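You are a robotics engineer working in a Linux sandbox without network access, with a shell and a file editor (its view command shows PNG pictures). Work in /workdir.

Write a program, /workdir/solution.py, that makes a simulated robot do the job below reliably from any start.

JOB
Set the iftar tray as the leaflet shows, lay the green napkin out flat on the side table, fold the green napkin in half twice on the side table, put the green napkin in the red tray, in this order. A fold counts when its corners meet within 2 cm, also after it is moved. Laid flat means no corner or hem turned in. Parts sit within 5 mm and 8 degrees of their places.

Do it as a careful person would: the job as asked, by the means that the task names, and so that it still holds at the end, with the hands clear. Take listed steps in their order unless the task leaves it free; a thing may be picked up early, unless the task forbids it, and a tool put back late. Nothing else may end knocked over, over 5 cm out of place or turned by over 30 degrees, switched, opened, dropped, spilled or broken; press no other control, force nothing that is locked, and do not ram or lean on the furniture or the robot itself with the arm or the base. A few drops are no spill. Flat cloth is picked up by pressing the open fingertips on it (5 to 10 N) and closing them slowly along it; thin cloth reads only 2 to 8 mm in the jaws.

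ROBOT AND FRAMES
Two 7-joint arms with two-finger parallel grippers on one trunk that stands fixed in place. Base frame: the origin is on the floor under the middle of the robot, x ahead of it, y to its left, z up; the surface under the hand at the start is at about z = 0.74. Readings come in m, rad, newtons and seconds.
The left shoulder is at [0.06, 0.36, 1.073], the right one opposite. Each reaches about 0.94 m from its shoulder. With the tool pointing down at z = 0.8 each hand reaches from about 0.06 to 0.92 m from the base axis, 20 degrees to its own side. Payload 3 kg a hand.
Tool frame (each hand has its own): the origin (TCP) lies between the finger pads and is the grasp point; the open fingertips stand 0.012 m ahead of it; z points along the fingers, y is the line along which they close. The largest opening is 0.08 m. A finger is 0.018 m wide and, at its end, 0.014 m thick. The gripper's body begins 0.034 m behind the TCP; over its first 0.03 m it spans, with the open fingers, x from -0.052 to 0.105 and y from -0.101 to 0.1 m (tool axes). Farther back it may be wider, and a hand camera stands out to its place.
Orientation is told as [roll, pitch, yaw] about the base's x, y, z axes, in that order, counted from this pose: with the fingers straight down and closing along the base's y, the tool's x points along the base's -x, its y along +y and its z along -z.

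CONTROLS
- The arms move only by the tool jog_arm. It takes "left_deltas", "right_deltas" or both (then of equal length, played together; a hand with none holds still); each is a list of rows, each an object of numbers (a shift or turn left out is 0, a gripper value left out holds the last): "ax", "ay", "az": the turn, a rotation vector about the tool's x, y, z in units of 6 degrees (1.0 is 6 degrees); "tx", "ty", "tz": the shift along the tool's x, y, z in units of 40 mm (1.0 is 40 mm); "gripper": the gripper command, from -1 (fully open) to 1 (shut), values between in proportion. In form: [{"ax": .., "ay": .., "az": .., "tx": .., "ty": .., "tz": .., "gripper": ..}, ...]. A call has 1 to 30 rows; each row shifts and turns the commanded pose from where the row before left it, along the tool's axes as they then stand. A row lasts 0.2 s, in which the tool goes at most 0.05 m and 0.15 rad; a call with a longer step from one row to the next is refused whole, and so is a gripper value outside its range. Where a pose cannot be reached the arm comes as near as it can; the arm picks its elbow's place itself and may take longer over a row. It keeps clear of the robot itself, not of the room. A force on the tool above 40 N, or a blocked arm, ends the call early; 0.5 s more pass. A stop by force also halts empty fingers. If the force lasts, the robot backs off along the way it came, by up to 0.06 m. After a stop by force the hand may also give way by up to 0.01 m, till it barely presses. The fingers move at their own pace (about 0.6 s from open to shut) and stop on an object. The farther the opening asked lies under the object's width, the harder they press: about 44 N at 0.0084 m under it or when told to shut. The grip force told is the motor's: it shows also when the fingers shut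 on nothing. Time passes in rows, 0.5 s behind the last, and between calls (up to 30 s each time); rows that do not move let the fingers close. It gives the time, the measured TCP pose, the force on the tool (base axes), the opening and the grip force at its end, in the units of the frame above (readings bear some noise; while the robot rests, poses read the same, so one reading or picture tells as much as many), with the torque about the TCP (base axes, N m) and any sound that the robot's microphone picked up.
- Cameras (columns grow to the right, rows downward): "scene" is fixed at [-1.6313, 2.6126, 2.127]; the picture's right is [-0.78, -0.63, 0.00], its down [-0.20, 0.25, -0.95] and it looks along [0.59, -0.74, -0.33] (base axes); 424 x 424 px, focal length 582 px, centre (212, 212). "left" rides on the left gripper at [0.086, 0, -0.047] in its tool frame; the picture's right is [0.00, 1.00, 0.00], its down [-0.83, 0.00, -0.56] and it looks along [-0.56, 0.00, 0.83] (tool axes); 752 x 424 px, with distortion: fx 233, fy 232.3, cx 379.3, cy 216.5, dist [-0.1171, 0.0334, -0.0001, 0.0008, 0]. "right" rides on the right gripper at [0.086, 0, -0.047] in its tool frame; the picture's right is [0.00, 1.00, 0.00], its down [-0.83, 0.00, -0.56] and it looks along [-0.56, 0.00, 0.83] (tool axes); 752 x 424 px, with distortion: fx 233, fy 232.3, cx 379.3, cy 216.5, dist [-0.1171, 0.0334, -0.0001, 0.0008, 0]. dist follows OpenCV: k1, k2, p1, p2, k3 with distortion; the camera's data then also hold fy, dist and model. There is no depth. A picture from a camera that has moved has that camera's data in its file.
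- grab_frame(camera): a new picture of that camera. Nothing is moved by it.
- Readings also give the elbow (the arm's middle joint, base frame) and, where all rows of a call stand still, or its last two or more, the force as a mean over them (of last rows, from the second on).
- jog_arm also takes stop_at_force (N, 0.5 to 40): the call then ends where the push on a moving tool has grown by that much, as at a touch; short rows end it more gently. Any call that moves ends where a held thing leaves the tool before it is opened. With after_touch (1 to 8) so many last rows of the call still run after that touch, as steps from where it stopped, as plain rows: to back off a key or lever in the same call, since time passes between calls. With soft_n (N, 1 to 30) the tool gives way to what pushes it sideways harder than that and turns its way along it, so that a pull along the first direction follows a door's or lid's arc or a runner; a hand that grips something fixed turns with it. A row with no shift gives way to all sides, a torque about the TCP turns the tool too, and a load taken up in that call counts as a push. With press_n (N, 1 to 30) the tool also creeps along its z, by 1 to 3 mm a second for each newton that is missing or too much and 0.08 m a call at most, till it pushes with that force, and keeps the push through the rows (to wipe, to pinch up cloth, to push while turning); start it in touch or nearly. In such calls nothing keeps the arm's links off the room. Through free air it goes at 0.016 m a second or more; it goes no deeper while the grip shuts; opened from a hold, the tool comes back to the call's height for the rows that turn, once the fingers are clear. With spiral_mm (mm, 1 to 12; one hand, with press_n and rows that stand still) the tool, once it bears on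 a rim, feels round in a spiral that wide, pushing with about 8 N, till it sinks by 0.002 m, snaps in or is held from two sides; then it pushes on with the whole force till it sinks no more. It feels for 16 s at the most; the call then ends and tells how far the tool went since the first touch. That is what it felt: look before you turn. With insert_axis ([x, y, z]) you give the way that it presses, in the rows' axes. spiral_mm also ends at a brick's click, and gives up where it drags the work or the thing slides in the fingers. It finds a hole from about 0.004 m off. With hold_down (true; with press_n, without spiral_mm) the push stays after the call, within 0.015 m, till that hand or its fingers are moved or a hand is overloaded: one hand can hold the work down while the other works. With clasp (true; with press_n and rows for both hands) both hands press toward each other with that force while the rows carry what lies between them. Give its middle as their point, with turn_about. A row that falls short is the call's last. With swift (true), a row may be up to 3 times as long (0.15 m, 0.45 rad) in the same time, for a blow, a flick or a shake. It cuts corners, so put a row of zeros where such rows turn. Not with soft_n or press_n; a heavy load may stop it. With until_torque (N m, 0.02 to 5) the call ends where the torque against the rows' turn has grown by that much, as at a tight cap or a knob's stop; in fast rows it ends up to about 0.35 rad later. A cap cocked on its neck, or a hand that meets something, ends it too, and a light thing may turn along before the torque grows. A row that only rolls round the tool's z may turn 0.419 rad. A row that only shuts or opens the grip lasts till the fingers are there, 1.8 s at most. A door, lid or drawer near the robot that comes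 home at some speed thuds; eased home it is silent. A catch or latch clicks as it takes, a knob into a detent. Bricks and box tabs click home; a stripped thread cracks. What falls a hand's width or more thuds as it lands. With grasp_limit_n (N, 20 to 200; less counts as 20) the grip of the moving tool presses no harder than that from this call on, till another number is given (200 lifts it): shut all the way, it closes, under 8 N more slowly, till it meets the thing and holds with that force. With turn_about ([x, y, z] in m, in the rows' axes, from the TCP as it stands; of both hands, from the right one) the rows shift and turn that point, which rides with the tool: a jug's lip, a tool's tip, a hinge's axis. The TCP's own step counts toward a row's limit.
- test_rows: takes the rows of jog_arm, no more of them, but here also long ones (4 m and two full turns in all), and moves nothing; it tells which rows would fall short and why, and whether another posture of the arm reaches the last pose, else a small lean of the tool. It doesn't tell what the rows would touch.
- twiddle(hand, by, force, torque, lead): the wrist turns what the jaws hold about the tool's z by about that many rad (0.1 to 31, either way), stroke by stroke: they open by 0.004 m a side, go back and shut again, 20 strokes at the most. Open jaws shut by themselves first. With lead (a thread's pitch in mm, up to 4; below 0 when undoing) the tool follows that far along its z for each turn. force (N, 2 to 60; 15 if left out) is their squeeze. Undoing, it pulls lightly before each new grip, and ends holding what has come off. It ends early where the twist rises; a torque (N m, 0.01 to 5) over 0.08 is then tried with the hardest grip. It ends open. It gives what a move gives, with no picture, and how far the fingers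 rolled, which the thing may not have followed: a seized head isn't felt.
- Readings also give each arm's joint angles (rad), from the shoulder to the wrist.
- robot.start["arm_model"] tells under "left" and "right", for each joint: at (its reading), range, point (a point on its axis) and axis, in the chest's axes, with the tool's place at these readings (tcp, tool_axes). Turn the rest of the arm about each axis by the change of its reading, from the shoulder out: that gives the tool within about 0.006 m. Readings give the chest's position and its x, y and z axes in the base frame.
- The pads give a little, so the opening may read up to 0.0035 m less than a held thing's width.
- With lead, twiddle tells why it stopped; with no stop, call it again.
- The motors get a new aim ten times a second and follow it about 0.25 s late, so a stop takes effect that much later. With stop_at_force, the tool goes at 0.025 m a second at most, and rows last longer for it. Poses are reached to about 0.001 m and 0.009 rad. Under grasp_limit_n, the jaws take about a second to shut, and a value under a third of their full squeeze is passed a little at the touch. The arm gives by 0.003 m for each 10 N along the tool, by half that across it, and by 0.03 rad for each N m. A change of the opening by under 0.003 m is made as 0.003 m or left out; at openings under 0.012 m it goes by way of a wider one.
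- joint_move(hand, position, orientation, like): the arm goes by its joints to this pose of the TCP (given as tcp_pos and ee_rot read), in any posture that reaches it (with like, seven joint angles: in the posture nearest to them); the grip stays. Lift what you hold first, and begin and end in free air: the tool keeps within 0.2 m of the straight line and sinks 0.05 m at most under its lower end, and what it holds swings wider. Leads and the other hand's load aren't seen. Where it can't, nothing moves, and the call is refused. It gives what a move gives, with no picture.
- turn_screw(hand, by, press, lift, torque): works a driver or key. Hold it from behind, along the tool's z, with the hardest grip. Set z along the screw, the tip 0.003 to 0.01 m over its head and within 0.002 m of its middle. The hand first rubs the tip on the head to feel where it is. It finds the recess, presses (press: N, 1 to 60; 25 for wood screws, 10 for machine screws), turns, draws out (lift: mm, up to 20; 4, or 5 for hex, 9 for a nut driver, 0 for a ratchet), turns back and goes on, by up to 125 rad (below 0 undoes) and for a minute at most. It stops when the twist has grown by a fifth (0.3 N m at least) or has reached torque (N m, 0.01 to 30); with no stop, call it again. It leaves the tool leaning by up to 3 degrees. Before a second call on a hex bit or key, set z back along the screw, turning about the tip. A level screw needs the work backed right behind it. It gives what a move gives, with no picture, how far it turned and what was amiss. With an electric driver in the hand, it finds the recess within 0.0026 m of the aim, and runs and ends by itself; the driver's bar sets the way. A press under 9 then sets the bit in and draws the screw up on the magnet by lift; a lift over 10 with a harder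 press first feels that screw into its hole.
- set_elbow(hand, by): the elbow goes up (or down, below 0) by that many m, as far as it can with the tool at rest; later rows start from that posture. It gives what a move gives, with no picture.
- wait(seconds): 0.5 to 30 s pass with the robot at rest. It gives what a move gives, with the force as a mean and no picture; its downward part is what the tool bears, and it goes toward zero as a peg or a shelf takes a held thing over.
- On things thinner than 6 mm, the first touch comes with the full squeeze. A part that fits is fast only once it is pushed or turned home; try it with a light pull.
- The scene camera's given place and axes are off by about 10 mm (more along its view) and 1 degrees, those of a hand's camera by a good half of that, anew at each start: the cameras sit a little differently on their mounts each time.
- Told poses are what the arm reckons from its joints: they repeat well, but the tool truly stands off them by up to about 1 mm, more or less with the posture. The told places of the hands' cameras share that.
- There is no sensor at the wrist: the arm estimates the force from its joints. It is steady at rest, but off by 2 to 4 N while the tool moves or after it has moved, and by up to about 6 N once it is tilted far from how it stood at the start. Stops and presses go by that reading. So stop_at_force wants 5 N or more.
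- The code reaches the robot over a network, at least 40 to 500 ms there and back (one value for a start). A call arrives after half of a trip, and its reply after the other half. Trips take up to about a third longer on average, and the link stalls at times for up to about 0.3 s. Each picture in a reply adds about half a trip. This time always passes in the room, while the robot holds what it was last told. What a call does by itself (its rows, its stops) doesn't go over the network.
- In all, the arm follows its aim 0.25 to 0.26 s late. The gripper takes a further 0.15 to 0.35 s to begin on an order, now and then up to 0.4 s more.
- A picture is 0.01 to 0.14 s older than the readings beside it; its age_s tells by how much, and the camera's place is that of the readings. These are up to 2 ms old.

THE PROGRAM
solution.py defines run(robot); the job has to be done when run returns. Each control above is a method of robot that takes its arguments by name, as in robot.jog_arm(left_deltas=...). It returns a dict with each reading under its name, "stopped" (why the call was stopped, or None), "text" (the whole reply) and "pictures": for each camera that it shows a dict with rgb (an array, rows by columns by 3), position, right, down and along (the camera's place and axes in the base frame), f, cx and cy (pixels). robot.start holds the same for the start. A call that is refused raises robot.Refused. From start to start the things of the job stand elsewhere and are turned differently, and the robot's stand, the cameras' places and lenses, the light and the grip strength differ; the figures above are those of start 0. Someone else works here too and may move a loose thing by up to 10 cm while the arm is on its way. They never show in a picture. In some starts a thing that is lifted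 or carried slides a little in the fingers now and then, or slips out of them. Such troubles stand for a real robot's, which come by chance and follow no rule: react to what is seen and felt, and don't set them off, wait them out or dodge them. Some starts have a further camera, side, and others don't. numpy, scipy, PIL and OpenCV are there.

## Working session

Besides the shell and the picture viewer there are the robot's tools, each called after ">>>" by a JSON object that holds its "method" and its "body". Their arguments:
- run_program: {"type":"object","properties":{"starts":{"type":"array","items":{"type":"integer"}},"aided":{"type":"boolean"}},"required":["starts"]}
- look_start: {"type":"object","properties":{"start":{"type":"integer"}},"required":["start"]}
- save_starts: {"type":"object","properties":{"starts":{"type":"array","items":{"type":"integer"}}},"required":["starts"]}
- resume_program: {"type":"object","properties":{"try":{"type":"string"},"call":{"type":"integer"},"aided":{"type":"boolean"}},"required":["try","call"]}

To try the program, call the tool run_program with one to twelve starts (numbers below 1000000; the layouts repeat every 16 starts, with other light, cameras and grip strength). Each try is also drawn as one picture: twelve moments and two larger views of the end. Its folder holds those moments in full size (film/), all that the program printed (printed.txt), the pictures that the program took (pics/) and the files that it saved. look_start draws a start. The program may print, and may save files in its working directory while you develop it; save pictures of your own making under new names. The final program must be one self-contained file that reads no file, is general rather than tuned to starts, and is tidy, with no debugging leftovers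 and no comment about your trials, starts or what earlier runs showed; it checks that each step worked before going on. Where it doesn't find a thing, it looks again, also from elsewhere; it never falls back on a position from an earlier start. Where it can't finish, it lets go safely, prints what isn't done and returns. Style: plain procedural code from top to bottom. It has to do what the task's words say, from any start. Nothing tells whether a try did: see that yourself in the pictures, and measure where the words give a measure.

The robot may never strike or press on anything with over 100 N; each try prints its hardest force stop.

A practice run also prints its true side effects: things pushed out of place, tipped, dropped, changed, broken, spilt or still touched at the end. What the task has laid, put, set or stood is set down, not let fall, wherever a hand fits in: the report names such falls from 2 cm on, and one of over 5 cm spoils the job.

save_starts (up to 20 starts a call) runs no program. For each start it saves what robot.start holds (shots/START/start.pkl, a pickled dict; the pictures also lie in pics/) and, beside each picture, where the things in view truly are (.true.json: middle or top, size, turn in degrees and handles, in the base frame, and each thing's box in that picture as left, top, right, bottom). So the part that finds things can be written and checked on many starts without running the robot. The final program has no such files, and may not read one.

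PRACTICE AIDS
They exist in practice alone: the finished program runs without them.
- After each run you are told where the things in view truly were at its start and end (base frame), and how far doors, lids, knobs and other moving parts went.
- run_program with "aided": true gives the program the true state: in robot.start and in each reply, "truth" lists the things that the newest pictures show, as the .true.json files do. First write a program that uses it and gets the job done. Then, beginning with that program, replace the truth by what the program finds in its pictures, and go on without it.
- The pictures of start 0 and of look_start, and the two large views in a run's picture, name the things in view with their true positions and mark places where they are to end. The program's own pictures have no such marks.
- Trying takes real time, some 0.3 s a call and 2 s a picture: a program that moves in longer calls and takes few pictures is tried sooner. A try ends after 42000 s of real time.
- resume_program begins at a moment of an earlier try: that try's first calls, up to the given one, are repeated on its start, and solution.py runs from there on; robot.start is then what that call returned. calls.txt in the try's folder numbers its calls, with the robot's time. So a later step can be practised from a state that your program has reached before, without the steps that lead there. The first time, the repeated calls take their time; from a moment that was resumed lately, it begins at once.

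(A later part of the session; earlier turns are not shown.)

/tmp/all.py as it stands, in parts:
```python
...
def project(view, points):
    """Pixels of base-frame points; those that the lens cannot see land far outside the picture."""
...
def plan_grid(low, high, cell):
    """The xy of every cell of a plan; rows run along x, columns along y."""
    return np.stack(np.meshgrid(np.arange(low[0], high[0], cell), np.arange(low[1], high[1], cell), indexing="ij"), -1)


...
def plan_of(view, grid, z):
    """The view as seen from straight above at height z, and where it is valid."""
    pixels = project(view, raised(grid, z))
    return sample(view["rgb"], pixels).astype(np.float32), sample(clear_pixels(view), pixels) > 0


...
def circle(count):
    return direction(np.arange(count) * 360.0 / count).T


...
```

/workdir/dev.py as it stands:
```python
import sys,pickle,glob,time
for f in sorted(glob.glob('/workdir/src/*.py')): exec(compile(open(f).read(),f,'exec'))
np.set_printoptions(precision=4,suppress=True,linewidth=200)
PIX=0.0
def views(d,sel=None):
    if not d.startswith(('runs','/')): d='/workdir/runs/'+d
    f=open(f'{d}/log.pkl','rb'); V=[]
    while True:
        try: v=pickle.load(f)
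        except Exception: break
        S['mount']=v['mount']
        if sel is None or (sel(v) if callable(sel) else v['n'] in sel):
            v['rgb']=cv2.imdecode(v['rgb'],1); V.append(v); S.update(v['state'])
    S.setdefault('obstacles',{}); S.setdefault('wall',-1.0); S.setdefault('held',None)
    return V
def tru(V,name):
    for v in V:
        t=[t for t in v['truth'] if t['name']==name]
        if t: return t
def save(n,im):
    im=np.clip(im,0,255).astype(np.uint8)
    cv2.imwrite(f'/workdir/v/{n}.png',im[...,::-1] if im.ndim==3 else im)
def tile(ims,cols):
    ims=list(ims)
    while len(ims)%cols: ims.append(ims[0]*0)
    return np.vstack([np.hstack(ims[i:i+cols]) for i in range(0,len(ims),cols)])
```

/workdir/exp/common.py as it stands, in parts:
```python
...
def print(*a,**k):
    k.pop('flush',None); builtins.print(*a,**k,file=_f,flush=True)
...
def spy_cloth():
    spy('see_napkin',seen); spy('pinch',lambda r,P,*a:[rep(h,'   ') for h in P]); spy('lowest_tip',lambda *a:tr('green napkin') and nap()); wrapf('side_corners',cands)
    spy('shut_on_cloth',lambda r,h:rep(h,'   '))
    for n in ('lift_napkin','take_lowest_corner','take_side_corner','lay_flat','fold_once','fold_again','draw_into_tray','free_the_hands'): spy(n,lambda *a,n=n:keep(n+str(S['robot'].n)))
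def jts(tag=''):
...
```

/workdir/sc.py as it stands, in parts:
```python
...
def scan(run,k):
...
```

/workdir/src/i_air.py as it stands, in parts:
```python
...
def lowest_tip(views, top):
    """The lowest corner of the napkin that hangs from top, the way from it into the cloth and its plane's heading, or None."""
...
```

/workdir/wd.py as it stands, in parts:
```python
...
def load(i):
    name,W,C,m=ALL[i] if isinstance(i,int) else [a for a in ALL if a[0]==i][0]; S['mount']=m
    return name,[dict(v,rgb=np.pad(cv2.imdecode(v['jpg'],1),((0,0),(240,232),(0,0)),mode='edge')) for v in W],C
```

```bash
cd /workdir && for s in 71 66 84; do grep -n -E "^see_napkin|^ +area" runs/113_start$s/log.txt | cut -c1-200; echo; done
```

```text
151:see_napkin call 307 t 382.3: [0.555  0.1593] -> {..}
152:   area 0.347 1 [ 0.448  0.118 58.523] [262. 184.] [56. 36. 56. 43.] blunt 44 flat 0 folded 0 TRUE open 0.36 top 0.798 dist [74, 126, 152, 186, 197, 250]
198:see_napkin call 413 t 526.7: [0.555  0.2093] -> {..}
199:   area 0.940 1 [0.55  0.21  0.244] [301. 296.] [33.  7.  9.  3.] blunt 37 flat 0 folded 0 shear -18 TRUE open 0.94 top 0.759 dist [250, 276, 297, 308, 366, 429]
247:see_napkin call 522 t 678.8: [0.555  0.2093] -> {..}
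248:   area 0.813 1 [  0.53    0.244 -78.629] [306. 294.] [10. 26. 48. 33.] blunt 51 flat 0 folded 0 TRUE open 0.82 top 0.768 dist [186, 284, 304, 305, 367, 388]
316:see_napkin call 690 t 889.0: [0.555  0.2093] -> {..}
317:   area 0.298 1 [  0.529   0.195 -54.689] [296. 146.] [18. 72. 33. 70.] blunt 30 flat 0 folded 0 TRUE open 0.31 top 0.785 dist [67, 134, 150, 183, 233, 268]
326:see_napkin call 713 t 924.1: [0.555  0.2093] -> {..}
327:   area 0.302 1 [  0.533   0.185 -28.523] [293. 142.] [60. 14. 74.  4.] blunt 62 flat 0 folded 0 TRUE open 0.32 top 0.783 dist [63, 145, 165, 190, 243, 298]
374:see_napkin call 822 t 1074.9: [0.555  0.2093] -> {..}
375:   area 0.354 1 [  0.469   0.162 -81.933] [355. 155.] [ 29. 115.   5.  26.] blunt 31 flat 0 folded 0 TRUE open 0.38 top 0.768 dist [101, 102, 170, 270, 277, 316]
423:see_napkin call 931 t 1234.2: [0.555  0.2093] -> {..}
424:   area 0.387 1 [  0.448   0.159 -61.017] [395. 157.] [ 38.  20. 108.  48.] blunt 40 flat 0 folded 0 TRUE open 0.41 top 0.775 dist [155, 159, 159, 272, 277, 397]
472:see_napkin call 1039 t 1383.7: [0.555  0.2093] -> {..}
473:   area 0.935 1 [ 0.542  0.199 90.   ] [301. 297.] [ 4. 11.  3. 11.] blunt 14 flat 0 folded 0 shear -6 TRUE open 0.94 top 0.762 dist [287, 297, 298, 301, 414, 422]
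520:see_napkin call 1146 t 1530.0: [0.555  0.2093] -> {..}
521:   area 0.817 1 [ 0.532  0.209 86.619] [302. 294.] [14. 37.  6. 33.] blunt 20 flat 0 folded 0 TRUE open 0.83 top 0.766 dist [254, 259, 304, 305, 376, 415]
570:see_napkin call 1255 t 1685.9: [0.555  0.2093] -> {..}
571:   area 0.864 1 [  0.53    0.205 -89.072] [298. 296.] [ 5. 31.  8. 20.] blunt 14 flat 0 folded 0 TRUE open 0.88 top 0.764 dist [248, 286, 300, 302, 388, 414]
617:see_napkin call 1361 t 1836.7: [0.555  0.2093] -> {..}
618:   area 0.860 1 [0.541 0.239 4.844] [301. 300.] [30. 30. 25.  4.] blunt 16 flat 0 folded 0 TRUE open 0.86 top 0.768 dist [249, 263, 305, 306, 391, 400]

129:see_napkin call 262 t 317.8: [0.58   0.0785] -> {..}
130:   area 0.289 1 [ 0.581 -0.068 50.964] [206. 190.] [24. 38. 83. 30.] blunt 20 flat 0 folded 0 TRUE open 0.3 top 0.79 dist [48, 81, 91, 130, 191, 198]
196:see_napkin call 425 t 542.0: [0.58   0.1285] -> {..}
197:   area 0.389 1 [  0.48    0.078 -61.069] [367. 170.] [ 26.   3. 122.  67.] blunt 58 flat 0 folded 0 TRUE open 0.41 top 0.777 dist [107, 110, 178, 266, 278, 370]
264:see_napkin call 588 t 761.2: [0.58   0.1285] -> {..}
265:   area 0.932 1 [ 0.558  0.123 90.   ] [309. 293.] [11. 19.  9. 11.] blunt 25 flat 0 folded 0 shear -4 TRUE open 0.93 top 0.76 dist [282, 296, 297, 304, 415, 418]
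313:see_napkin call 696 t 911.8: [0.58   0.1285] -> {..}
314:   area 0.843 1 [ 0.568  0.136 89.301] [298. 298.] [10. 24.  2. 55.] blunt 16 flat 0 folded 0 TRUE open 0.85 top 0.761 dist [207, 265, 293, 307, 331, 417]
363:see_napkin call 804 t 1063.4: [0.58   0.1285] -> {..}
364:   area 0.442 1 [  0.467   0.102 -44.135] [307. 218.] [ 24.  14. 152.  12.] blunt 26 flat 0 folded 0 TRUE open 0.45 top 0.769 dist [13, 175, 179, 272, 282, 283]
388:see_napkin call 859 t 1152.8: [0.58   0.1285] -> {..}
389:   area 0.178 1 [  0.567   0.107 -55.67 ] [162. 149.] [ 9. 17. 27. 53.] blunt 21 flat 0 folded 0 TRUE open 0.2 top 0.8 dist [60, 72, 103, 122, 130, 150]
414:see_napkin call 915 t 1244.4: [0.58   0.1285] -> {..}
415:   area 0.212 1 [0.539 0.104 0.   ] [192. 147.] [33. 13. 57. 30.] blunt 27 flat 0 folded 0 TRUE open 0.22 top 0.782 dist [28, 71, 91, 151, 171, 174]
464:see_napkin call 1023 t 1389.4: [0.58   0.1285] -> {..}
465:   area 0.928 1 [  0.564   0.129 -87.51 ] [304. 297.] [12. 33.  4. 13.] blunt 25 flat 0 folded 0 shear -23 TRUE open 0.92 top 0.761 dist [256, 290, 292, 293, 372, 426]
515:see_napkin call 1132 t 1547.7: [0.58   0.1285] -> {..}
516:   area 0.975 1 [ 0.575  0.125 89.779] [303. 300.] [ 4. 15.  4.  6.] blunt 27 flat 1 folded 0 shear -5 TRUE open 0.97 top 0.75 dist [299, 301, 303, 304, 422, 430]
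534:see_napkin call 1164 t 1612.3: [0.58   0.1285] -> {..}
535:   area 0.249 1 [0.506 0.059 1.863] [163. 151.] [ 6. 12. 10. 10.] blunt 22 flat 0 folded 0 TRUE open 0.27 top 0.756 dist [5, 8, 13, 17, 18, 20]
555:see_napkin call 1205 t 1667.2: [ 0.5455 -0.2731] -> {..}
556:   area 0.173 0 [ 0.566 -0.307 12.095] [155. 113.] [24.  1.  6.  4.] blunt 12 flat 0 folded 0 TRUE open 0.27 top 0.763 dist [2, 12, 14, 15, 25, 25]
582:see_napkin call 1262 t 1759.6: [0.58   0.1285] -> {..}
583:   area 0.269 1 [ 0.526  0.111 -2.793] [207. 153.] [24. 49. 17. 32.] blunt 29 flat 0 folded 0 TRUE open 0.28 top 0.802 dist [61, 98, 117, 134, 147, 195]
652:see_napkin call 1430 t 1972.9: [0.58   0.1285] -> {..}
653:   area 0.260 1 [  0.542   0.125 -56.674] [284. 126.] [15. 32. 57. 40.] blunt 34 flat 0 folded 0 TRUE open 0.28 top 0.776 dist [78, 102, 122, 155, 201, 226]

141:see_napkin call 290 t 424.9: [0.58   0.1176] -> {..}
142:   area 0.302 1 [ 0.397  0.012 41.785] [209. 191.] [14. 42. 72. 37.] blunt 149 flat 0 folded 0 TRUE open 0.31 top 0.793 dist [58, 70, 83, 136, 192, 205]
188:see_napkin call 396 t 593.0: [0.58   0.1676] -> {..}
189:   area 0.706 1 [ 0.541  0.128 87.833] [283. 262.] [ 4. 26.  6. 45.] blunt 22 flat 0 folded 0 TRUE open 0.71 top 0.773 dist [173, 194, 266, 274, 288, 393]
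242:see_napkin call 510 t 780.5: [0.58   0.1676] -> {..}
243:   area 0.270 1 [  0.563   0.163 -57.319] [280. 132.] [45. 67. 41. 23.] blunt 77 flat 0 folded 0 TRUE open 0.3 top 0.788 dist [55, 101, 104, 140, 170, 241]
268:see_napkin call 566 t 875.4: [0.58   0.1676] -> {..}
269:   area 0.224 1 [  0.556   0.143 -61.074] [235. 130.] [10. 60. 40. 46.] blunt 51 flat 0 folded 0 TRUE open 0.23 top 0.795 dist [64, 108, 120, 123, 163, 242]
282:see_napkin call 588 t 911.7: [0.58   0.1676] -> {..}
283:   area 0.221 1 [  0.559   0.145 -61.113] [235. 123.] [10. 60. 35. 42.] blunt 51 flat 0 folded 0 TRUE open 0.23 top 0.796 dist [64, 108, 120, 123, 163, 242]
296:see_napkin call 610 t 947.9: [0.58   0.1676] -> {..}
297:   area 0.223 1 [  0.556   0.144 -60.903] [236. 130.] [10. 60. 40. 47.] blunt 50 flat 0 folded 0 TRUE open 0.24 top 0.796 dist [64, 108, 120, 123, 163, 242]
346:see_napkin call 719 t 1122.7: [0.58   0.1676] -> {..}
347:   area 0.950 1 [  0.552   0.16  -86.82 ] [303. 296.] [ 8.  8.  7. 17.] blunt 24 flat 0 folded 0 shear -11 TRUE open 0.96 top 0.75 dist [292, 297, 299, 302, 420, 422]
414:see_napkin call 886 t 1358.9: [0.58   0.1676] -> {..}
415:   area 0.303 1 [  0.55    0.144 -62.83 ] [314. 119.] [44. 30. 42. 38.] blunt 60 flat 0 folded 0 TRUE open 0.33 top 0.785 dist [57, 90, 125, 130, 190, 243]
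461:see_napkin call 992 t 1534.6: [0.58   0.1676] -> {..}
462:   area 0.890 1 [0.575 0.168 6.738] [299. 299.] [33. 17.  8. 15.] blunt 25 flat 0 folded 0 TRUE open 0.9 top 0.762 dist [238, 295, 297, 300, 386, 412]
508:see_napkin call 1098 t 1704.4: [0.58   0.1676] -> {..}
509:   area 0.729 1 [  0.535   0.155 -83.199] [288. 263.] [ 4. 37. 35.  7.] blunt 28 flat 0 folded 0 TRUE open 0.74 top 0.771 dist [109, 244, 264, 273, 310, 319]
577:see_napkin call 1262 t 1957.3: [0.58   0.1676] -> {..}
578:   area 0.946 1 [  0.568   0.174 -87.049] [299. 299.] [ 7. 26.  5.  6.] blunt 23 flat 0 folded 0 shear -12 TRUE open 0.95 top 0.756 dist [278, 294, 296, 300, 405, 420]
```

```bash
cd /workdir && cat > t54.py <<'EOF'
import re,glob,sys
for d in sum([sorted(glob.glob(f'runs/{r}_start*')) for r in sys.argv[1:]],[]):
    o=[]
    for l in open(d+'/log.txt'):
        m=re.match(r' +area (\S+) (\d).* flat (\d) folded (\d)(?: shear (\S+))?(?: TRUE open (\S+).*dist \[.*, (\d+)\])?',l)
        if m: o.append((f"F{m[7]}" if m[4]=='1' or (m[7] and int(m[7])<70) else f"{float(m[1])*100:.0f}"+('*' if m[3]=='1' else '')+(f"s{m[5]}" if m[5] and abs(int(m[5]))>10 else '')))
        m=re.match(r'A step with the napkin broke off: (.*)',l)
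        if m: o.append('['+('slip' if 'left the tool' in m[1] or 'slipped' in m[1] else 'noside' if 'no side' in m[1] else 'missR' if 'right hand missed' in m[1] else 'missL' if 'left hand missed' in m[1] else 'nofree' if 'no corner' in m[1] else 'nopinch' if 'took no' in m[1] else m[1][:22])+']')
    print(d[5:].replace('_start','/'),*o)
EOF
python3 t54.py 092 093 094 109 110 113
```

```text
092/49 36 [missL] 30 [missL] 30 95* F100 F34 97* F19 F16
093/51
093/53 26 [noside] 30 95* F20 F22
093/54 28 92 66 75 47 85
093/55 35 91 98* F25 F48 99* F27 F62 98* F27 87
093/56 28 98* F12 F18
093/57 29 83 [a pose is out of reach] 26 [missL] 24 72 [missR] 35
093/59 34 37 61 [missL] 20 57 96* F18 F19
093/61
093/62 36 42 97* F35 F16
093/63 38 98* F9 F10
093/68 31 98* F13 F13
094/49 36 98* F15 F10
094/53 26 98* F17 F10
094/54 28 44 21 26 96
094/55 35 96* F26 F42
094/56 28 98* F11 F12
094/57 29 98* F21 F26
094/58 30 32 97* 49
094/59 33 90 27 91 95* F28 F18
094/60 36 99* F19 F19
094/62 36 97* F89 F20
094/63 38 27 84 98* F13 F21
094/68 30 98* F15 F14
109/51 26 77 57 64 70 77
110/64 32 75 98* F10 F15
110/65
110/66 29 98* F38 [missL] 23 [missL] 16 [missL] 21 [missR] 29 96s-18 60 [missL] 25 96s-19 92
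110/67 26 98* F9 F15
110/69 26 97 100* F7 F12
110/70 28 96 98* F8 F11
110/71 35 97s-15 98s-15 92 97s-15 92s-11 [missR] 27 60 44 90 55
110/72 29 98* F13 F11
110/73 29 99* F16 F11
110/74 30 70 85 98* F7 F9
110/75 33 88 97s-17 95s-15 94s-12 97s-15 94s-14 97s-14 F31 97s-12 F15 F21 [missL] 27 [missL] 18
110/76 37 99* F9 F11
113/51 26 98* F13 F8
113/55 35 97s-16 98* F11 F15
113/57
113/61 32 [slip] 28 100* F8 F10
113/65 36 98* F7 F8
113/66 29 39 93 84 44 [missL] 18 [missL] 21 93s-23 98* F20 F25 [missL] 27 [missR] 26
113/71 35 94s-18 81 [missR] 30 [nopinch] 30 35 39 94 82 86 86
113/75 33 96s-18 98* F6 F9
113/77 32 98s-13 100* F8 F10
113/78 36 98s-12 100* F14 F10
113/79 38 98* F17 F15
113/84 30 71 [slip] 27 [missL] 22 [the napkin is no longe] 22 [the napkin is no longe] 22 95s-11 [missR] 30 89 73 95s-12
```

```bash
cd /workdir && cat > t55.py <<'EOF'
import pickle,glob,sys,numpy as np
for d in sum([sorted(glob.glob(f'runs/{r}_start*')) for r in sys.argv[1:]],[]):
    o=[]; f=open(d+'/log.pkl','rb'); last=''; held=None
    while True:
        try: v=pickle.load(f)
        except Exception: break
        t=[t for t in (v['truth'] or []) if t['name']=='green napkin']
        if not t: continue
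        C=np.array(t[0]['own_corners']); tag=v['tag']
        if 'lift_napkin' in tag:
            D=np.linalg.norm(C[:,:2]-v['tool'][0][:2],axis=1); o.append(f"| p{D.argmin()}({D.min()*1000:.0f})")
        elif 'turn_and_watch' in tag and 'turn_and_watch' not in last:
            D=np.linalg.norm(C-v['poses']['left'][0],axis=1); o.append(f"A{D.argmin()}({D.min()*1000:.0f})")
        elif tag.endswith('see_napkin') and not last.endswith('see_napkin'):
            dm=max(np.linalg.norm(a-b) for a in C for b in C)
            o.append(f"F{dm*1000:.0f}" if dm<.07 else f"{t[0]['lies_open']*100:.0f}")
        last=tag
    if len(o)>3: print(d[5:].replace('_start','/'),*o)
EOF
python3 t55.py 090 093 094 109 110 113
```

```text
090/48 32 | p3(70) A1(21) 99 | p2(72) A0(21) 99
090/50 30 | p3(69) A1(17) 100 | p2(74) A0(17) 98
090/51 27 | p3(69) 28 | p0(62) A1(18) 56 | p2(63) A3(37) 81
090/53 28 | p3(52) A1(25) 41 | p2(31) 36 | p2(68) 31
090/54 29 | p1(34) A0(16) 88 | p2(98) A0(14) 99
090/56 29 | p3(57) 30 | p3(72) 25 | p0(39) 30
090/57 30 | p3(68) 50 | p1(103) 50 | p1(102) 49
090/58 32 | p3(68) A1(22) 100 | p2(74) A0(20) 98
090/59 33 | p2(37) 24 | p2(86) 24 | p3(44) 25
090/60 38 | p2(72) A0(11) 98 | p2(87) A0(21) 42 | p1(57) A0(38) 96
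090/62 37 | p2(71) A0(15) 46 | p1(66) 48 | p1(84) 48
090/68 31 | p3(67) 31 | p2(69) A0(22) 32 | p0(101) 33
093/53 28 | p2(62) A0(51) 33 | p1(29) A2(8) 96 F20 F23
093/54 29 | p1(32) A0(24) 94 | p2(73) A0(16) 67 | p2(67) A0(16) 75 | p2(71) A0(14) 50 | p3(72) A1(25) 91
093/55 36 | p2(73) A0(17) 94 | p2(76) A0(14) 99 F25 F49 | p1(131) A1(16) 100 F28 F63 | p2(99) A0(16) 98 F27 | p3(122) A2(22) 88
093/56 29 | p3(47) A1(20) 99 F13 F19
093/57 30 | p2(62) A0(11) 84 | p2(74) A0(17) 28 | p1(43) 26 | p3(76) A1(21) 74 | p3(68) A1(19) 34
093/59 33 | p2(59) A0(16) 38 | p2(53) A0(16) 62 | p3(59) 21 | p3(55) A1(19) 57 | p0(61) A2(24) 95 F18 F19
093/62 37 | p2(72) A0(15) 44 | p2(72) A0(16) 97 F35 F16
093/63 39 | p3(57) A1(27) 98 F9 F11
093/68 31 | p3(57) A1(13) 99 F14 F14
094/49 36 | p3(59) A1(24) 100 F16 F10
094/53 28 | p3(38) A1(18) 100 F17 F10
094/54 29 | p1(36) A0(14) 45 | p1(7) A0(3) 24 | p1(10) A0(3) 28 | p2(61) A0(17) 96
094/55 36 | p2(64) A0(14) 96 F26 F42
094/56 29 | p3(50) A1(21) 99 F11 F12
094/57 30 | p3(56) A1(21) 99 F21 F27
094/58 32 | p3(59) A1(17) 31 | p0(42) A3(23) 97 51
094/59 33 | p2(56) A0(12) 91 | p2(77) A0(17) 28 | p0(67) A2(24) 91 | p2(71) A0(23) 95 F28 F19
094/60 38 | p3(68) A1(18) 100 F19 F20
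094/62 37 | p2(72) A0(17) 99 27 F21
094/63 39 | p3(55) A1(16) 27 | p0(14) A3(37) 83 | p2(46) A0(16) 99 F14 F21
094/68 31 | p3(57) A1(13) 98 F16 F14
109/51 27 | p3(57) A1(17) 79 | p2(69) A0(43) 58 | p2(72) A0(46) 65 | p2(73) A0(47) 71 | p2(81) A0(32) 78
110/64 32 | p3(56) A1(33) 76 | p2(74) A0(16) 97 F10 F16
110/66 30 | p3(58) A1(16) 98 F39 | p1(145) 25 | p0(43) 17 | p3(17) 21 | p2(27) A3(9) 29 | p1(16) A0(12) 96 | p2(69) A0(13) 60 | p1(64) 26 | p2(60) A2(17) 97 | p2(74) A0(16) 92
110/67 27 | p3(57) A1(23) 99 F9 F15
110/69 28 | p3(39) A1(25) 96 | p2(75) A0(12) 99 F7 F13
110/70 29 | p3(55) A1(17) 97 | p1(71) A3(17) 100 F8 F11
110/71 36 | p2(75) A0(18) 99 | p2(76) A0(17) 98 | p2(75) A0(25) 92 | p2(72) A0(15) 98 | p2(74) A0(18) 93 | p2(89) A0(19) 28 | p2(3) A0(12) 60 | p1(68) A3(15) 44 | p1(68) A3(17) 90 | p1(69) A3(15) 55
110/72 29 | p3(46) A1(18) 98 F13 F11
110/73 30 | p3(55) A1(17) 99 F16 F12
110/74 32 | p3(56) A1(19) 70 | p3(70) A1(16) 86 | p3(67) A1(32) 99 F8 F10
110/75 33 | p2(63) A0(17) 88 | p2(68) A0(12) 98 | p2(68) A0(13) 95 | p2(97) A0(23) 93 | p2(86) A0(17) 98 | p2(68) A0(14) 95 | p2(97) A0(14) 98 F31 | p3(137) A2(14) 98 F15 F22 | p1(133) 27 | p0(48) 19
110/76 38 | p3(69) A1(15) 100 F9 F11
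113/51 27 | p3(56) A1(18) 100 F13 F9
113/55 36 | p2(63) A0(15) 98 | p3(67) A1(19) 99 F12 F15
113/61 33 | p2(70) 28 | p0(19) A3(14) 99 F9 F10
113/65 36 | p3(58) A1(16) 100 F8 F8
113/66 30 | p3(57) A1(12) 41 | p0(45) A1(18) 93 | p2(98) A0(15) 85 | p2(69) A0(13) 45 | p3(67) 20 | p3(27) 22 | p0(24) A2(26) 92 | p3(68) A1(23) 97 F21 F26 | p1(103) 28 | p1(64) A2(20) 28
113/71 36 | p2(71) A0(13) 94 | p3(69) A1(32) 82 | p2(73) A0(15) 31 | p2(42) 32 | p0(59) A2(20) 38 | p0(17) A2(22) 41 | p1(73) A2(18) 94 | p2(72) A0(15) 83 | p2(73) A0(19) 88 | p2(68) A0(15) 86
113/75 33 | p2(58) A0(18) 97 | p3(69) A1(18) 99 F6 F10
113/77 33 | p2(70) A0(14) 98 | p1(68) A3(13) 98 F8 F10
113/78 37 | p2(70) A0(16) 99 | p3(69) A1(18) 99 F15 F10
113/79 39 | p3(58) A1(15) 100 F17 F15
113/84 31 | p3(58) A1(17) 71 | p3(69) A1(21) 30 | p0(27) 23 | p0(49) 23 | p0(55) 24 | p2(39) A1(16) 96 | p0(76) A2(23) 33 | p0(47) A2(21) 90 | p3(65) A1(19) 74 | p3(64) A1(20) 95
```

```bash
cd /workdir && cat > t56.py <<'EOF'
exec(open('dev.py').read())
rows=[]
for d in sys.argv[1:]:
    d,k=(d.split(':')+['0'])[:2]; k=int(k)
    V=views(d,lambda v:v['tag'].endswith(('see_napkin','turn_and_watch','take_lowest_corner')))
    groups=[[]]
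    for v in V:
        groups[-1].append(v)
        if v['tag'].endswith('see_napkin'): groups.append([])
    g=[g for g in groups if len(g)>10][k]
    ims=[]
    low=[v for v in g if v['tag'].endswith('take_lowest_corner')]; scan=[v for v in g if v['tag'].endswith('turn_and_watch')][-15:]
    def crop(v,p,w=130,h=266):
        u=project(v,np.array([p]))[0]; return cv2.getRectSubPix(np.clip(v['rgb']*1.2,0,255).astype(np.uint8),(w,h),(float(u[0]),float(u[1])))
    t=tru(low,'green napkin')[0]; C=np.array(t['own_corners']); tip=C[C[:,2].argmin()]
    ims+=[crop(low[i],tip+[0,0,.06],150) for i in (0,2)]
    ims+=[cv2.resize(crop(v,v['poses']['left'][0]-[0,0,.2],170,400),(113,266),interpolation=cv2.INTER_AREA) for v in scan[::2]]
    v=g[-1]; t=tru([v],'green napkin')[0]; C=np.array(t['own_corners']); c=np.array(t['centre'][:2])
    G=plan_grid(c-.2,c+.2,.0015); rgb,_=plan_of(v,G,.742); im=np.ascontiguousarray(np.clip(rgb*1.2,0,255).astype(np.uint8)[::-1,::-1])
    for i,p in enumerate(C): q=len(im)-1-(p[:2]-G[0,0])/.0015; cv2.circle(im,(int(q[1]),int(q[0])),2,(255,0,255),-1); cv2.putText(im,str(i),(int(q[1])+3,int(q[0])),0,.4,(255,0,255),1)
    cv2.putText(im,f"{d} {t['lies_open']}",(2,14),0,.5,(255,255,0),1); ims.append(im[:266,:266])
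    rows.append(np.hstack(ims))
save('a',np.vstack(rows))
EOF
python3 t56.py 113_start66 113_start84 110_start64 110_start74 109_start51 110_start75; for d in 113_start66 113_start84 110_start64 110_start74 109_start51 110_start75; do echo $d; grep -m8 -E "^ +(rel|cands|chosen|shut)" runs/$d/log.txt | head -n 5| cut -c1-200; done
```

```text
113_start66
   shut left left [-10   0 -11] gap 0.0018 right [36 16 38] gap 0.0021 span 0.314
   rel [[51, 28, -290], [7, 0, 9], [33, -47, -262], [-34, 60, -414]]
   cands 0.44 [ -61  -91 -262] h27 e104; 0.42 [ -50  -98 -261] h91 e97; 0.32 [ -58  -92 -262] h29 e101; 0.31 [  52  -70 -293] h114 e43;
   chosen cost -0.44 yaw 73 final -90 [ -61  -91 -262] askew 0 sense -1
   shut right left [-7  0 -9] gap 0.0018 right [22 -4 55] gap 0.0 span 0.269
113_start84
   shut left left [ -9   0 -15] gap 0.0017 right [33 27 24] gap 0.002 span 0.27
   rel [[-57, 7, -282], [9, 0, 14], [-23, 20, -274], [23, -57, -413]]
   cands 0.44 [ -24   24 -269] h19 e7; 0.41 [ -24   23 -269] h15 e7; 0.38 [ -24   34 -271] h-4 e15; 0.37 [ -23   21 -270] h23 e4;
   chosen cost 0.12 yaw -218 final -90 [ -26   43 -271] askew 35 sense 1
   shut right left [-11   0 -13] gap 0.0017 right [27  9 26] gap 0.0022 span 0.262
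110_start64
   shut left left [-26  -3 -24] gap 0.0018 right [32 18 35] gap 0.002 span 0.273
   rel [[18, -22, -286], [26, -11, 18], [17, 57, -250], [-7, -29, -406]]
   cands 0.45 [  21  -27 -281] h6 e8; 0.45 [  19  -24 -281] h5 e6; 0.44 [  20   53 -245] h-146 e7; 0.44 [  19   56 -247] h-148 e4;
   chosen cost 0.29 yaw -139 final -90 [  20   53 -245] askew -25 sense -1
   shut right left [-26 -11 -17] gap 0.0018 right [ 14   0 -20] gap 0.0018 span 0.238
110_start74
   shut left left [  0  -2 -19] gap 0.0019 right [ 35 -18  34] gap 0.0022 span 0.308
   rel [[11, 64, -268], [2, -2, 19], [-13, 3, -264], [38, -35, -412]]
   cands 0.84 [  11   61 -264] h-127 e6; 0.76 [  13   60 -263] h-129 e7; 0.71 [  15   59 -263] h-129 e9; 0.71 [  16   58 -264] h-135 e9;
   chosen cost -0.05 yaw -158 final -90 [  11   61 -264] askew -25 sense -1
   shut right left [ -2  -2 -19] gap 0.0019 right [17  0 -9] gap 0.0019 span 0.257
109_start51
   shut left left [  6   0 -18] gap 0.0017 right [35 20 32] gap 0.0017 span 0.289
   rel [[15, 42, -278], [-6, 0, 16], [-45, 33, -255], [39, -34, -411]]
   cands 0.62 [ -39   28 -251] h16 e8; 0.61 [ -39   29 -252] h15 e8; 0.60 [ -39   28 -251] h16 e9; 0.57 [ -38   27 -251] h17 e10;
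   chosen cost 0.38 yaw 84 final 90 [ -39   28 -251] askew 0 sense 1
   shut right left [  6   0 -16] gap 0.0017 right [13 43  3] gap 0.0 span 0.244
110_start75
   shut left left [  1   0 -18] gap 0.0017 right [44 -5 29] gap 0.0018 span 0.311
   rel [[-2, 0, 17], [-35, -78, -266], [-33, 52, -415], [3, 47, -274]]
   cands 0.85 [ -27  -83 -271] h37 e11; 0.84 [ -30  -82 -272] h35 e8; 0.74 [ -12  -87 -272] h108 e26; 0.71 [ -31  -81 -270] h35 e7;
   chosen cost -0.80 yaw 63 final -90 [ -27  -83 -271] askew 0 sense -1
   shut right left [  1   0 -17] gap 0.0017 right [  1  -1 -23] gap 0.0018 span 0.27
```

View /workdir/v/a.png

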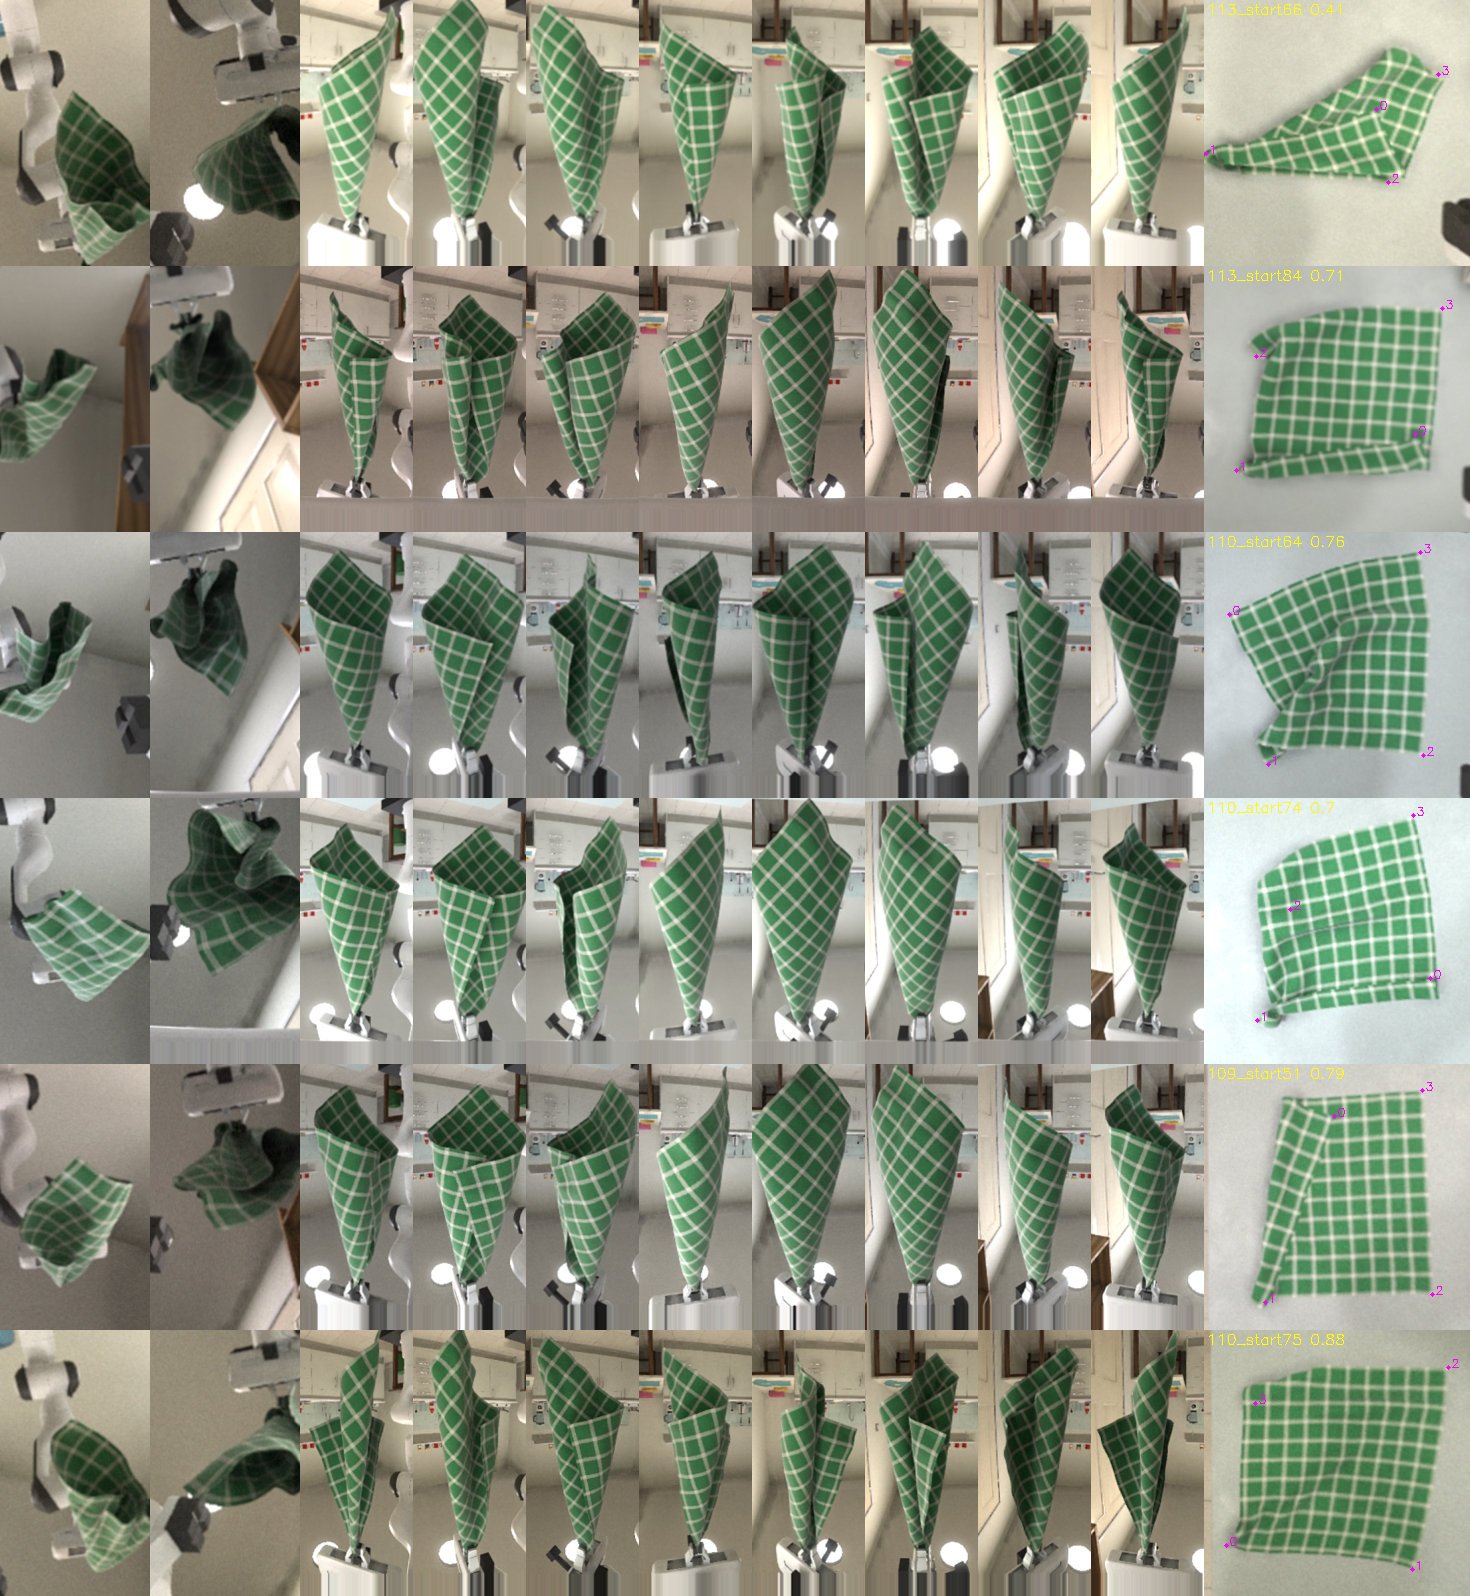

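```bash
cd /workdir && for d in 110_start66 110_start75 113_start66 113_start84 093_start57 093_start59; do echo $d; grep -B12 "left hand missed" runs/$d/log.txt | grep -E "lowest_tip|napkin \[|shut left|   call" | cut -c1-260; done
```

```text
110_start66
    call 465 t 631.1 1590 None [0.4881 0.1097 0.773 ] [99.7 -0.2  0.1] F [ 0.3  0.  -1.9] gap 0.0026 9.5
   napkin [[0.496, 0.071, 1.007], [0.501, 0.046, 1.015], [0.559, 0.118, 0.984], [0.532, 0.11, 0.98]] 0.13 1.16
lowest_tip call 484 t 655.6: [..] [0.5194 0.2002 1.5493] -> (array([0.5038, 0.1875, 1.3682]), array([-0.0308, -0.0011,  0.9995]), np.float64(68.44813731723596))
   napkin [[0.517, 0.168, 1.4], [0.542, 0.194, 1.412], [0.571, 0.195, 1.405], [0.552, 0.198, 1.398]] 0.11 1.572
   shut left left [ 8 19 15] gap 0.0 right [118 -28  78] gap 0.0026 span 0.16
    call 524 t 730.5 1874 None [0.5001 0.0709 0.7739] [156.4  -0.2  -0.1] F [-0.8  1.4 -2.7] gap 0.0032 17.0
   napkin [[0.491, 0.097, 1.068], [0.492, 0.109, 1.073], [0.479, 0.112, 0.929], [0.474, 0.094, 0.963]] 0.1 1.16
lowest_tip call 543 t 756.2: [..] [0.5176 0.1983 1.5503] -> (array([0.5084, 0.2381, 1.3224]), array([-0.0345, -0.0426,  0.9985]), np.float64(-178.16666407120238))
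   napkin [[0.491, 0.2, 1.486], [0.483, 0.228, 1.498], [0.475, 0.213, 1.349], [0.474, 0.193, 1.381]] 0.1 1.573
   shut left left [37 31 23] gap 0.0011 right [57 11 34] gap 0.003 span 0.216
    call 579 t 814.2 2089 None [0.5531 0.0889 0.7718] [162.2  -0.4   0.1] F [-0.9  0.8 -1.7] gap 0.0018 40.7
   napkin [[0.586, 0.097, 0.943], [0.529, 0.142, 1.032], [0.543, 0.149, 0.974], [0.538, 0.095, 0.93]] 0.11 1.158
lowest_tip call 598 t 840.4: [..] [0.5195 0.1997 1.5502] -> (array([0.4897, 0.2017, 1.307 ]), array([ 0.0749, -0.1448,  0.9866]), np.float64(172.32782236636922))
   napkin [[0.536, 0.187, 1.34], [0.501, 0.238, 1.446], [0.519, 0.223, 1.385], [0.47, 0.19, 1.329]] 0.11 1.564
   shut left left [21  8  8] gap 0.0 right [80 29 84] gap 0.0018 span 0.225
    call 1077 t 1513.7 4422 None [0.6357 0.1148 0.7718] [157.5  -0.2  -0.1] F [-0.6  1.5 -1.5] gap 0.0022 4.3
   napkin [[0.645, 0.072, 0.916], [0.618, 0.094, 1.094], [0.601, 0.104, 0.918], [0.554, 0.157, 0.997]] 0.16 1.159
lowest_tip call 1096 t 1539.8: [..] [0.5195 0.1994 1.5508] -> (array([0.503 , 0.1949, 1.2814]), array([-0.0942, -0.2072,  0.9738]), np.float64(47.1901561060973))
   napkin [[0.569, 0.177, 1.335], [0.54, 0.178, 1.512], [0.519, 0.196, 1.331], [0.474, 0.186, 1.404]] 0.16 1.568
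   shut left left [-25   5  26] gap 0.0 right [ 29 -36  31] gap 0.0022 span 0.251
110_start75
    call 1349 t 2116.3 6136 None [ 0.3411 -0.1977  0.7785] [13.8 -0.2  0.1] F [-2.3 -1.4 -0.7] gap 0.002 7.6
   napkin [[0.34, -0.174, 0.981], [0.348, -0.141, 1.061], [0.375, -0.119, 0.909], [0.367, -0.241, 0.858]] 0.16 1.159
lowest_tip call 1368 t 2146.2: [..] [0.5181 0.2013 1.5498] -> (array([0.5432, 0.1965, 1.2458]), array([0.0297, 0.0147, 0.9994]), np.float64(116.04473820824437))
   napkin [[0.491, 0.183, 1.374], [0.45, 0.22, 1.485], [0.487, 0.221, 1.322], [0.562, 0.164, 1.268]] 0.14 1.567
   shut left left [-35  -2  11] gap 0.0 right [57 60 32] gap 0.002 span 0.289
    call 1406 t 2217.7 6412 None [0.59   0.1372 0.7723] [67.3 -0.3  0.1] F [ 1.8 -1.8 -2.4] gap 0.0025 7.2
   napkin [[0.566, 0.121, 0.934], [0.626, 0.17, 0.939], [0.602, 0.244, 1.02], [0.61, 0.148, 1.031]] 0.15 1.167
lowest_tip call 1425 t 2244.1: [..] [0.5182 0.2001 1.5503] -> (array([0.472 , 0.193 , 1.2989]), array([ 0.1455, -0.0065,  0.9893]), np.float64(47.227560511870294))
   napkin [[0.466, 0.171, 1.319], [0.53, 0.159, 1.361], [0.583, 0.227, 1.446], [0.527, 0.176, 1.446]] 0.13 1.582
   shut left left [20  9  8] gap 0.0 right [ 95 -27  46] gap 0.0025 span 0.234
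113_start66
    call 815 t 1086.6 2750 None [0.5759 0.0624 0.7723] [141.   -0.2   0. ] F [-0.2  0.1 -1.3] gap 0.0021 5.1
   napkin [[0.636, 0.095, 0.922], [0.524, 0.14, 0.925], [0.566, 0.068, 0.921], [0.568, 0.058, 1.092]] 0.15 1.156
lowest_tip call 834 t 1112.4: [..] [0.5221 0.2017 1.5497] -> (array([0.5263, 0.2306, 1.2868]), array([-0.2415,  0.0028,  0.9704]), np.float64(89.0259127579725))
   napkin [[0.574, 0.249, 1.343], [0.463, 0.229, 1.337], [0.544, 0.185, 1.337], [0.54, 0.182, 1.507]] 0.14 1.567
   shut left left [33 26 40] gap 0.0 right [ 34 -33  34] gap 0.0021 span 0.249
    call 871 t 1176.2 2918 None [0.5395 0.0982 0.7729] [57.4 -0.2 -0.1] F [-0.9  2.  -2.2] gap 0.0024 41.0
   napkin [[0.651, 0.114, 1.028], [0.602, 0.138, 0.913], [0.586, 0.186, 0.909], [0.551, 0.108, 1.1]] 0.12 1.155
lowest_tip call 890 t 1199.4: [..] [0.5209 0.1999 1.5502] -> (array([0.5377, 0.2428, 1.3093]), array([-0.0394, -0.2066,  0.9776]), np.float64(86.98543915672528))
   napkin [[0.562, 0.153, 1.441], [0.56, 0.216, 1.33], [0.525, 0.254, 1.329], [0.5, 0.2, 1.511]] 0.13 1.571
   shut left left [19 22  7] gap 0.001 right [31 10 31] gap 0.0024 span 0.232
    call 1215 t 1685.3 4129 None [ 0.5826 -0.3001  0.7779] [-76.8  -0.2   0.1] F [-1.5  0.9 -2.9] gap 0.0018 40.9
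   napkin [[0.534, -0.354, 1.147], [0.573, -0.228, 1.069], [0.567, -0.282, 0.933], [0.562, -0.244, 0.969]] 0.11 1.24
lowest_tip call 1234 t 1713.8: [..] [0.5199 0.201  1.5477] -> (array([0.5114, 0.2171, 1.2406]), array([0.0671, 0.046 , 0.9967]), np.float64(72.50108576065695))
   napkin [[0.492, 0.18, 1.442], [0.487, 0.255, 1.411], [0.496, 0.171, 1.263], [0.48, 0.25, 1.302]] 0.12 1.569
   shut left left [46 -1 20] gap 0.0 right [101   6  32] gap 0.0019 span 0.29
113_start84
    call 520 t 803.6 1995 None [0.5207 0.1645 0.7726] [35.6 -0.3  0.2] F [ 0.3 -0.5 -0.8] gap 0.002 25.9
   napkin [[0.516, 0.137, 0.968], [0.505, 0.231, 1.069], [0.569, 0.179, 1.037], [0.595, 0.121, 0.906]] 0.15 1.173
lowest_tip call 539 t 830.7: [..] [0.5204 0.2001 1.5495] -> (array([0.5277, 0.1845, 1.2904]), array([-0.0174, -0.1106,  0.9937]), np.float64(104.07619174081199))
   napkin [[0.469, 0.201, 1.378], [0.49, 0.261, 1.486], [0.527, 0.197, 1.456], [0.54, 0.145, 1.322]] 0.12 1.583
   shut left left [-35  -6  21] gap 0.0 right [ 78 -15  58] gap 0.002 span 0.24
093_start57
    call 515 t 680.8 2002 None [0.3897 0.3441 0.7742] [-29.6   0.1   0.1] F [ 0.1  1.  -0.9] gap 0.0022 6.9
   napkin [[0.317, 0.358, 0.919], [0.4, 0.401, 0.868], [0.379, 0.323, 1.046], [0.42, 0.411, 1.053]] 0.13 1.161
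lowest_tip call 534 t 705.8: [..] [0.5213 0.2016 1.55  ] -> (array([0.5109, 0.2153, 1.2679]), array([-0.0804,  0.4885,  0.8689]), np.float64(70.29753839901522))
   napkin [[0.461, 0.153, 1.309], [0.528, 0.237, 1.283], [0.508, 0.141, 1.438], [0.551, 0.219, 1.481]] 0.12 1.579
   shut left left [-16  13  -7] gap 0.0 right [ 47 -24  76] gap 0.0024 span 0.269
093_start59
    call 590 t 780.7 2231 None [0.5274 0.204  0.773 ] [155.1  -0.2  -0.2] F [-0.3  0.7  1.7] gap 0.0017 37.1
   napkin [[0.567, 0.197, 0.924], [0.518, 0.169, 1.099], [0.563, 0.185, 0.931], [0.488, 0.193, 1.096]] 0.15 1.16
lowest_tip call 609 t 805.8: [..] [0.5211 0.2005 1.5501] -> (array([0.5119, 0.206 , 1.304 ]), array([ 0.031 , -0.0362,  0.9989]), np.float64(167.32022538832683))
   napkin [[0.584, 0.191, 1.348], [0.538, 0.166, 1.512], [0.592, 0.188, 1.354], [0.502, 0.177, 1.514]] 0.14 1.573
   shut left left [-74  -9  18] gap 0.0 right [35 -2 10] gap 0.0017 span 0.227
```

```bash
cd /workdir && cat > t57.py <<'EOF'
exec(open('dev.py').read())
rows=[]
for d in sys.argv[1:]:
    V=views(d,lambda v:v['tag'].endswith(('see_napkin','turn_and_watch','take_lowest_corner','hover')))
    groups=[[]]
    for v in V:
        groups[-1].append(v)
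        if v['tag'].endswith('see_napkin'): groups.append([])
    for g in groups:
        low=[v for v in g if v['tag'].endswith('take_lowest_corner')]
        if len(low)<5 or any(v['tag'].endswith('turn_and_watch') for v in g): continue
        f=lowest_tip(low,low[0]['poses']['right'][0]+[.02,.02,0])
        C=np.array(tru(low,'green napkin')[0]['own_corners']); ims=[]
        h=[v for v in g if v['tag'].endswith('hover')][0]; im=cv2.resize(h['rgb'][60:424,194:558],(220,220)); ims.append(im)
        for v in low:
            im=np.ascontiguousarray(np.clip(v['rgb']*1.5,0,255).astype(np.uint8))
            for p in C: cv2.circle(im,tuple(int(a) for a in project(v,np.array([p]))[0]),3,(255,0,255),-1)
            u=project(v,np.array([f[0] if f else C[C[:,2].argmin()]]))[0]; cv2.circle(im,(int(u[0]),int(u[1])),3,(255,0,0),-1)
            ims.append(cv2.getRectSubPix(im,(220,220),(float(u[0]),float(u[1]))))
        cv2.putText(ims[0],d,(2,14),0,.5,(255,255,0),1)
        rows.append(np.hstack(ims))
save('a',np.vstack(rows[:7]))
EOF
python3 t57.py 110_start66 110_start75 113_start66 113_start84
```

```text
(no output)
```

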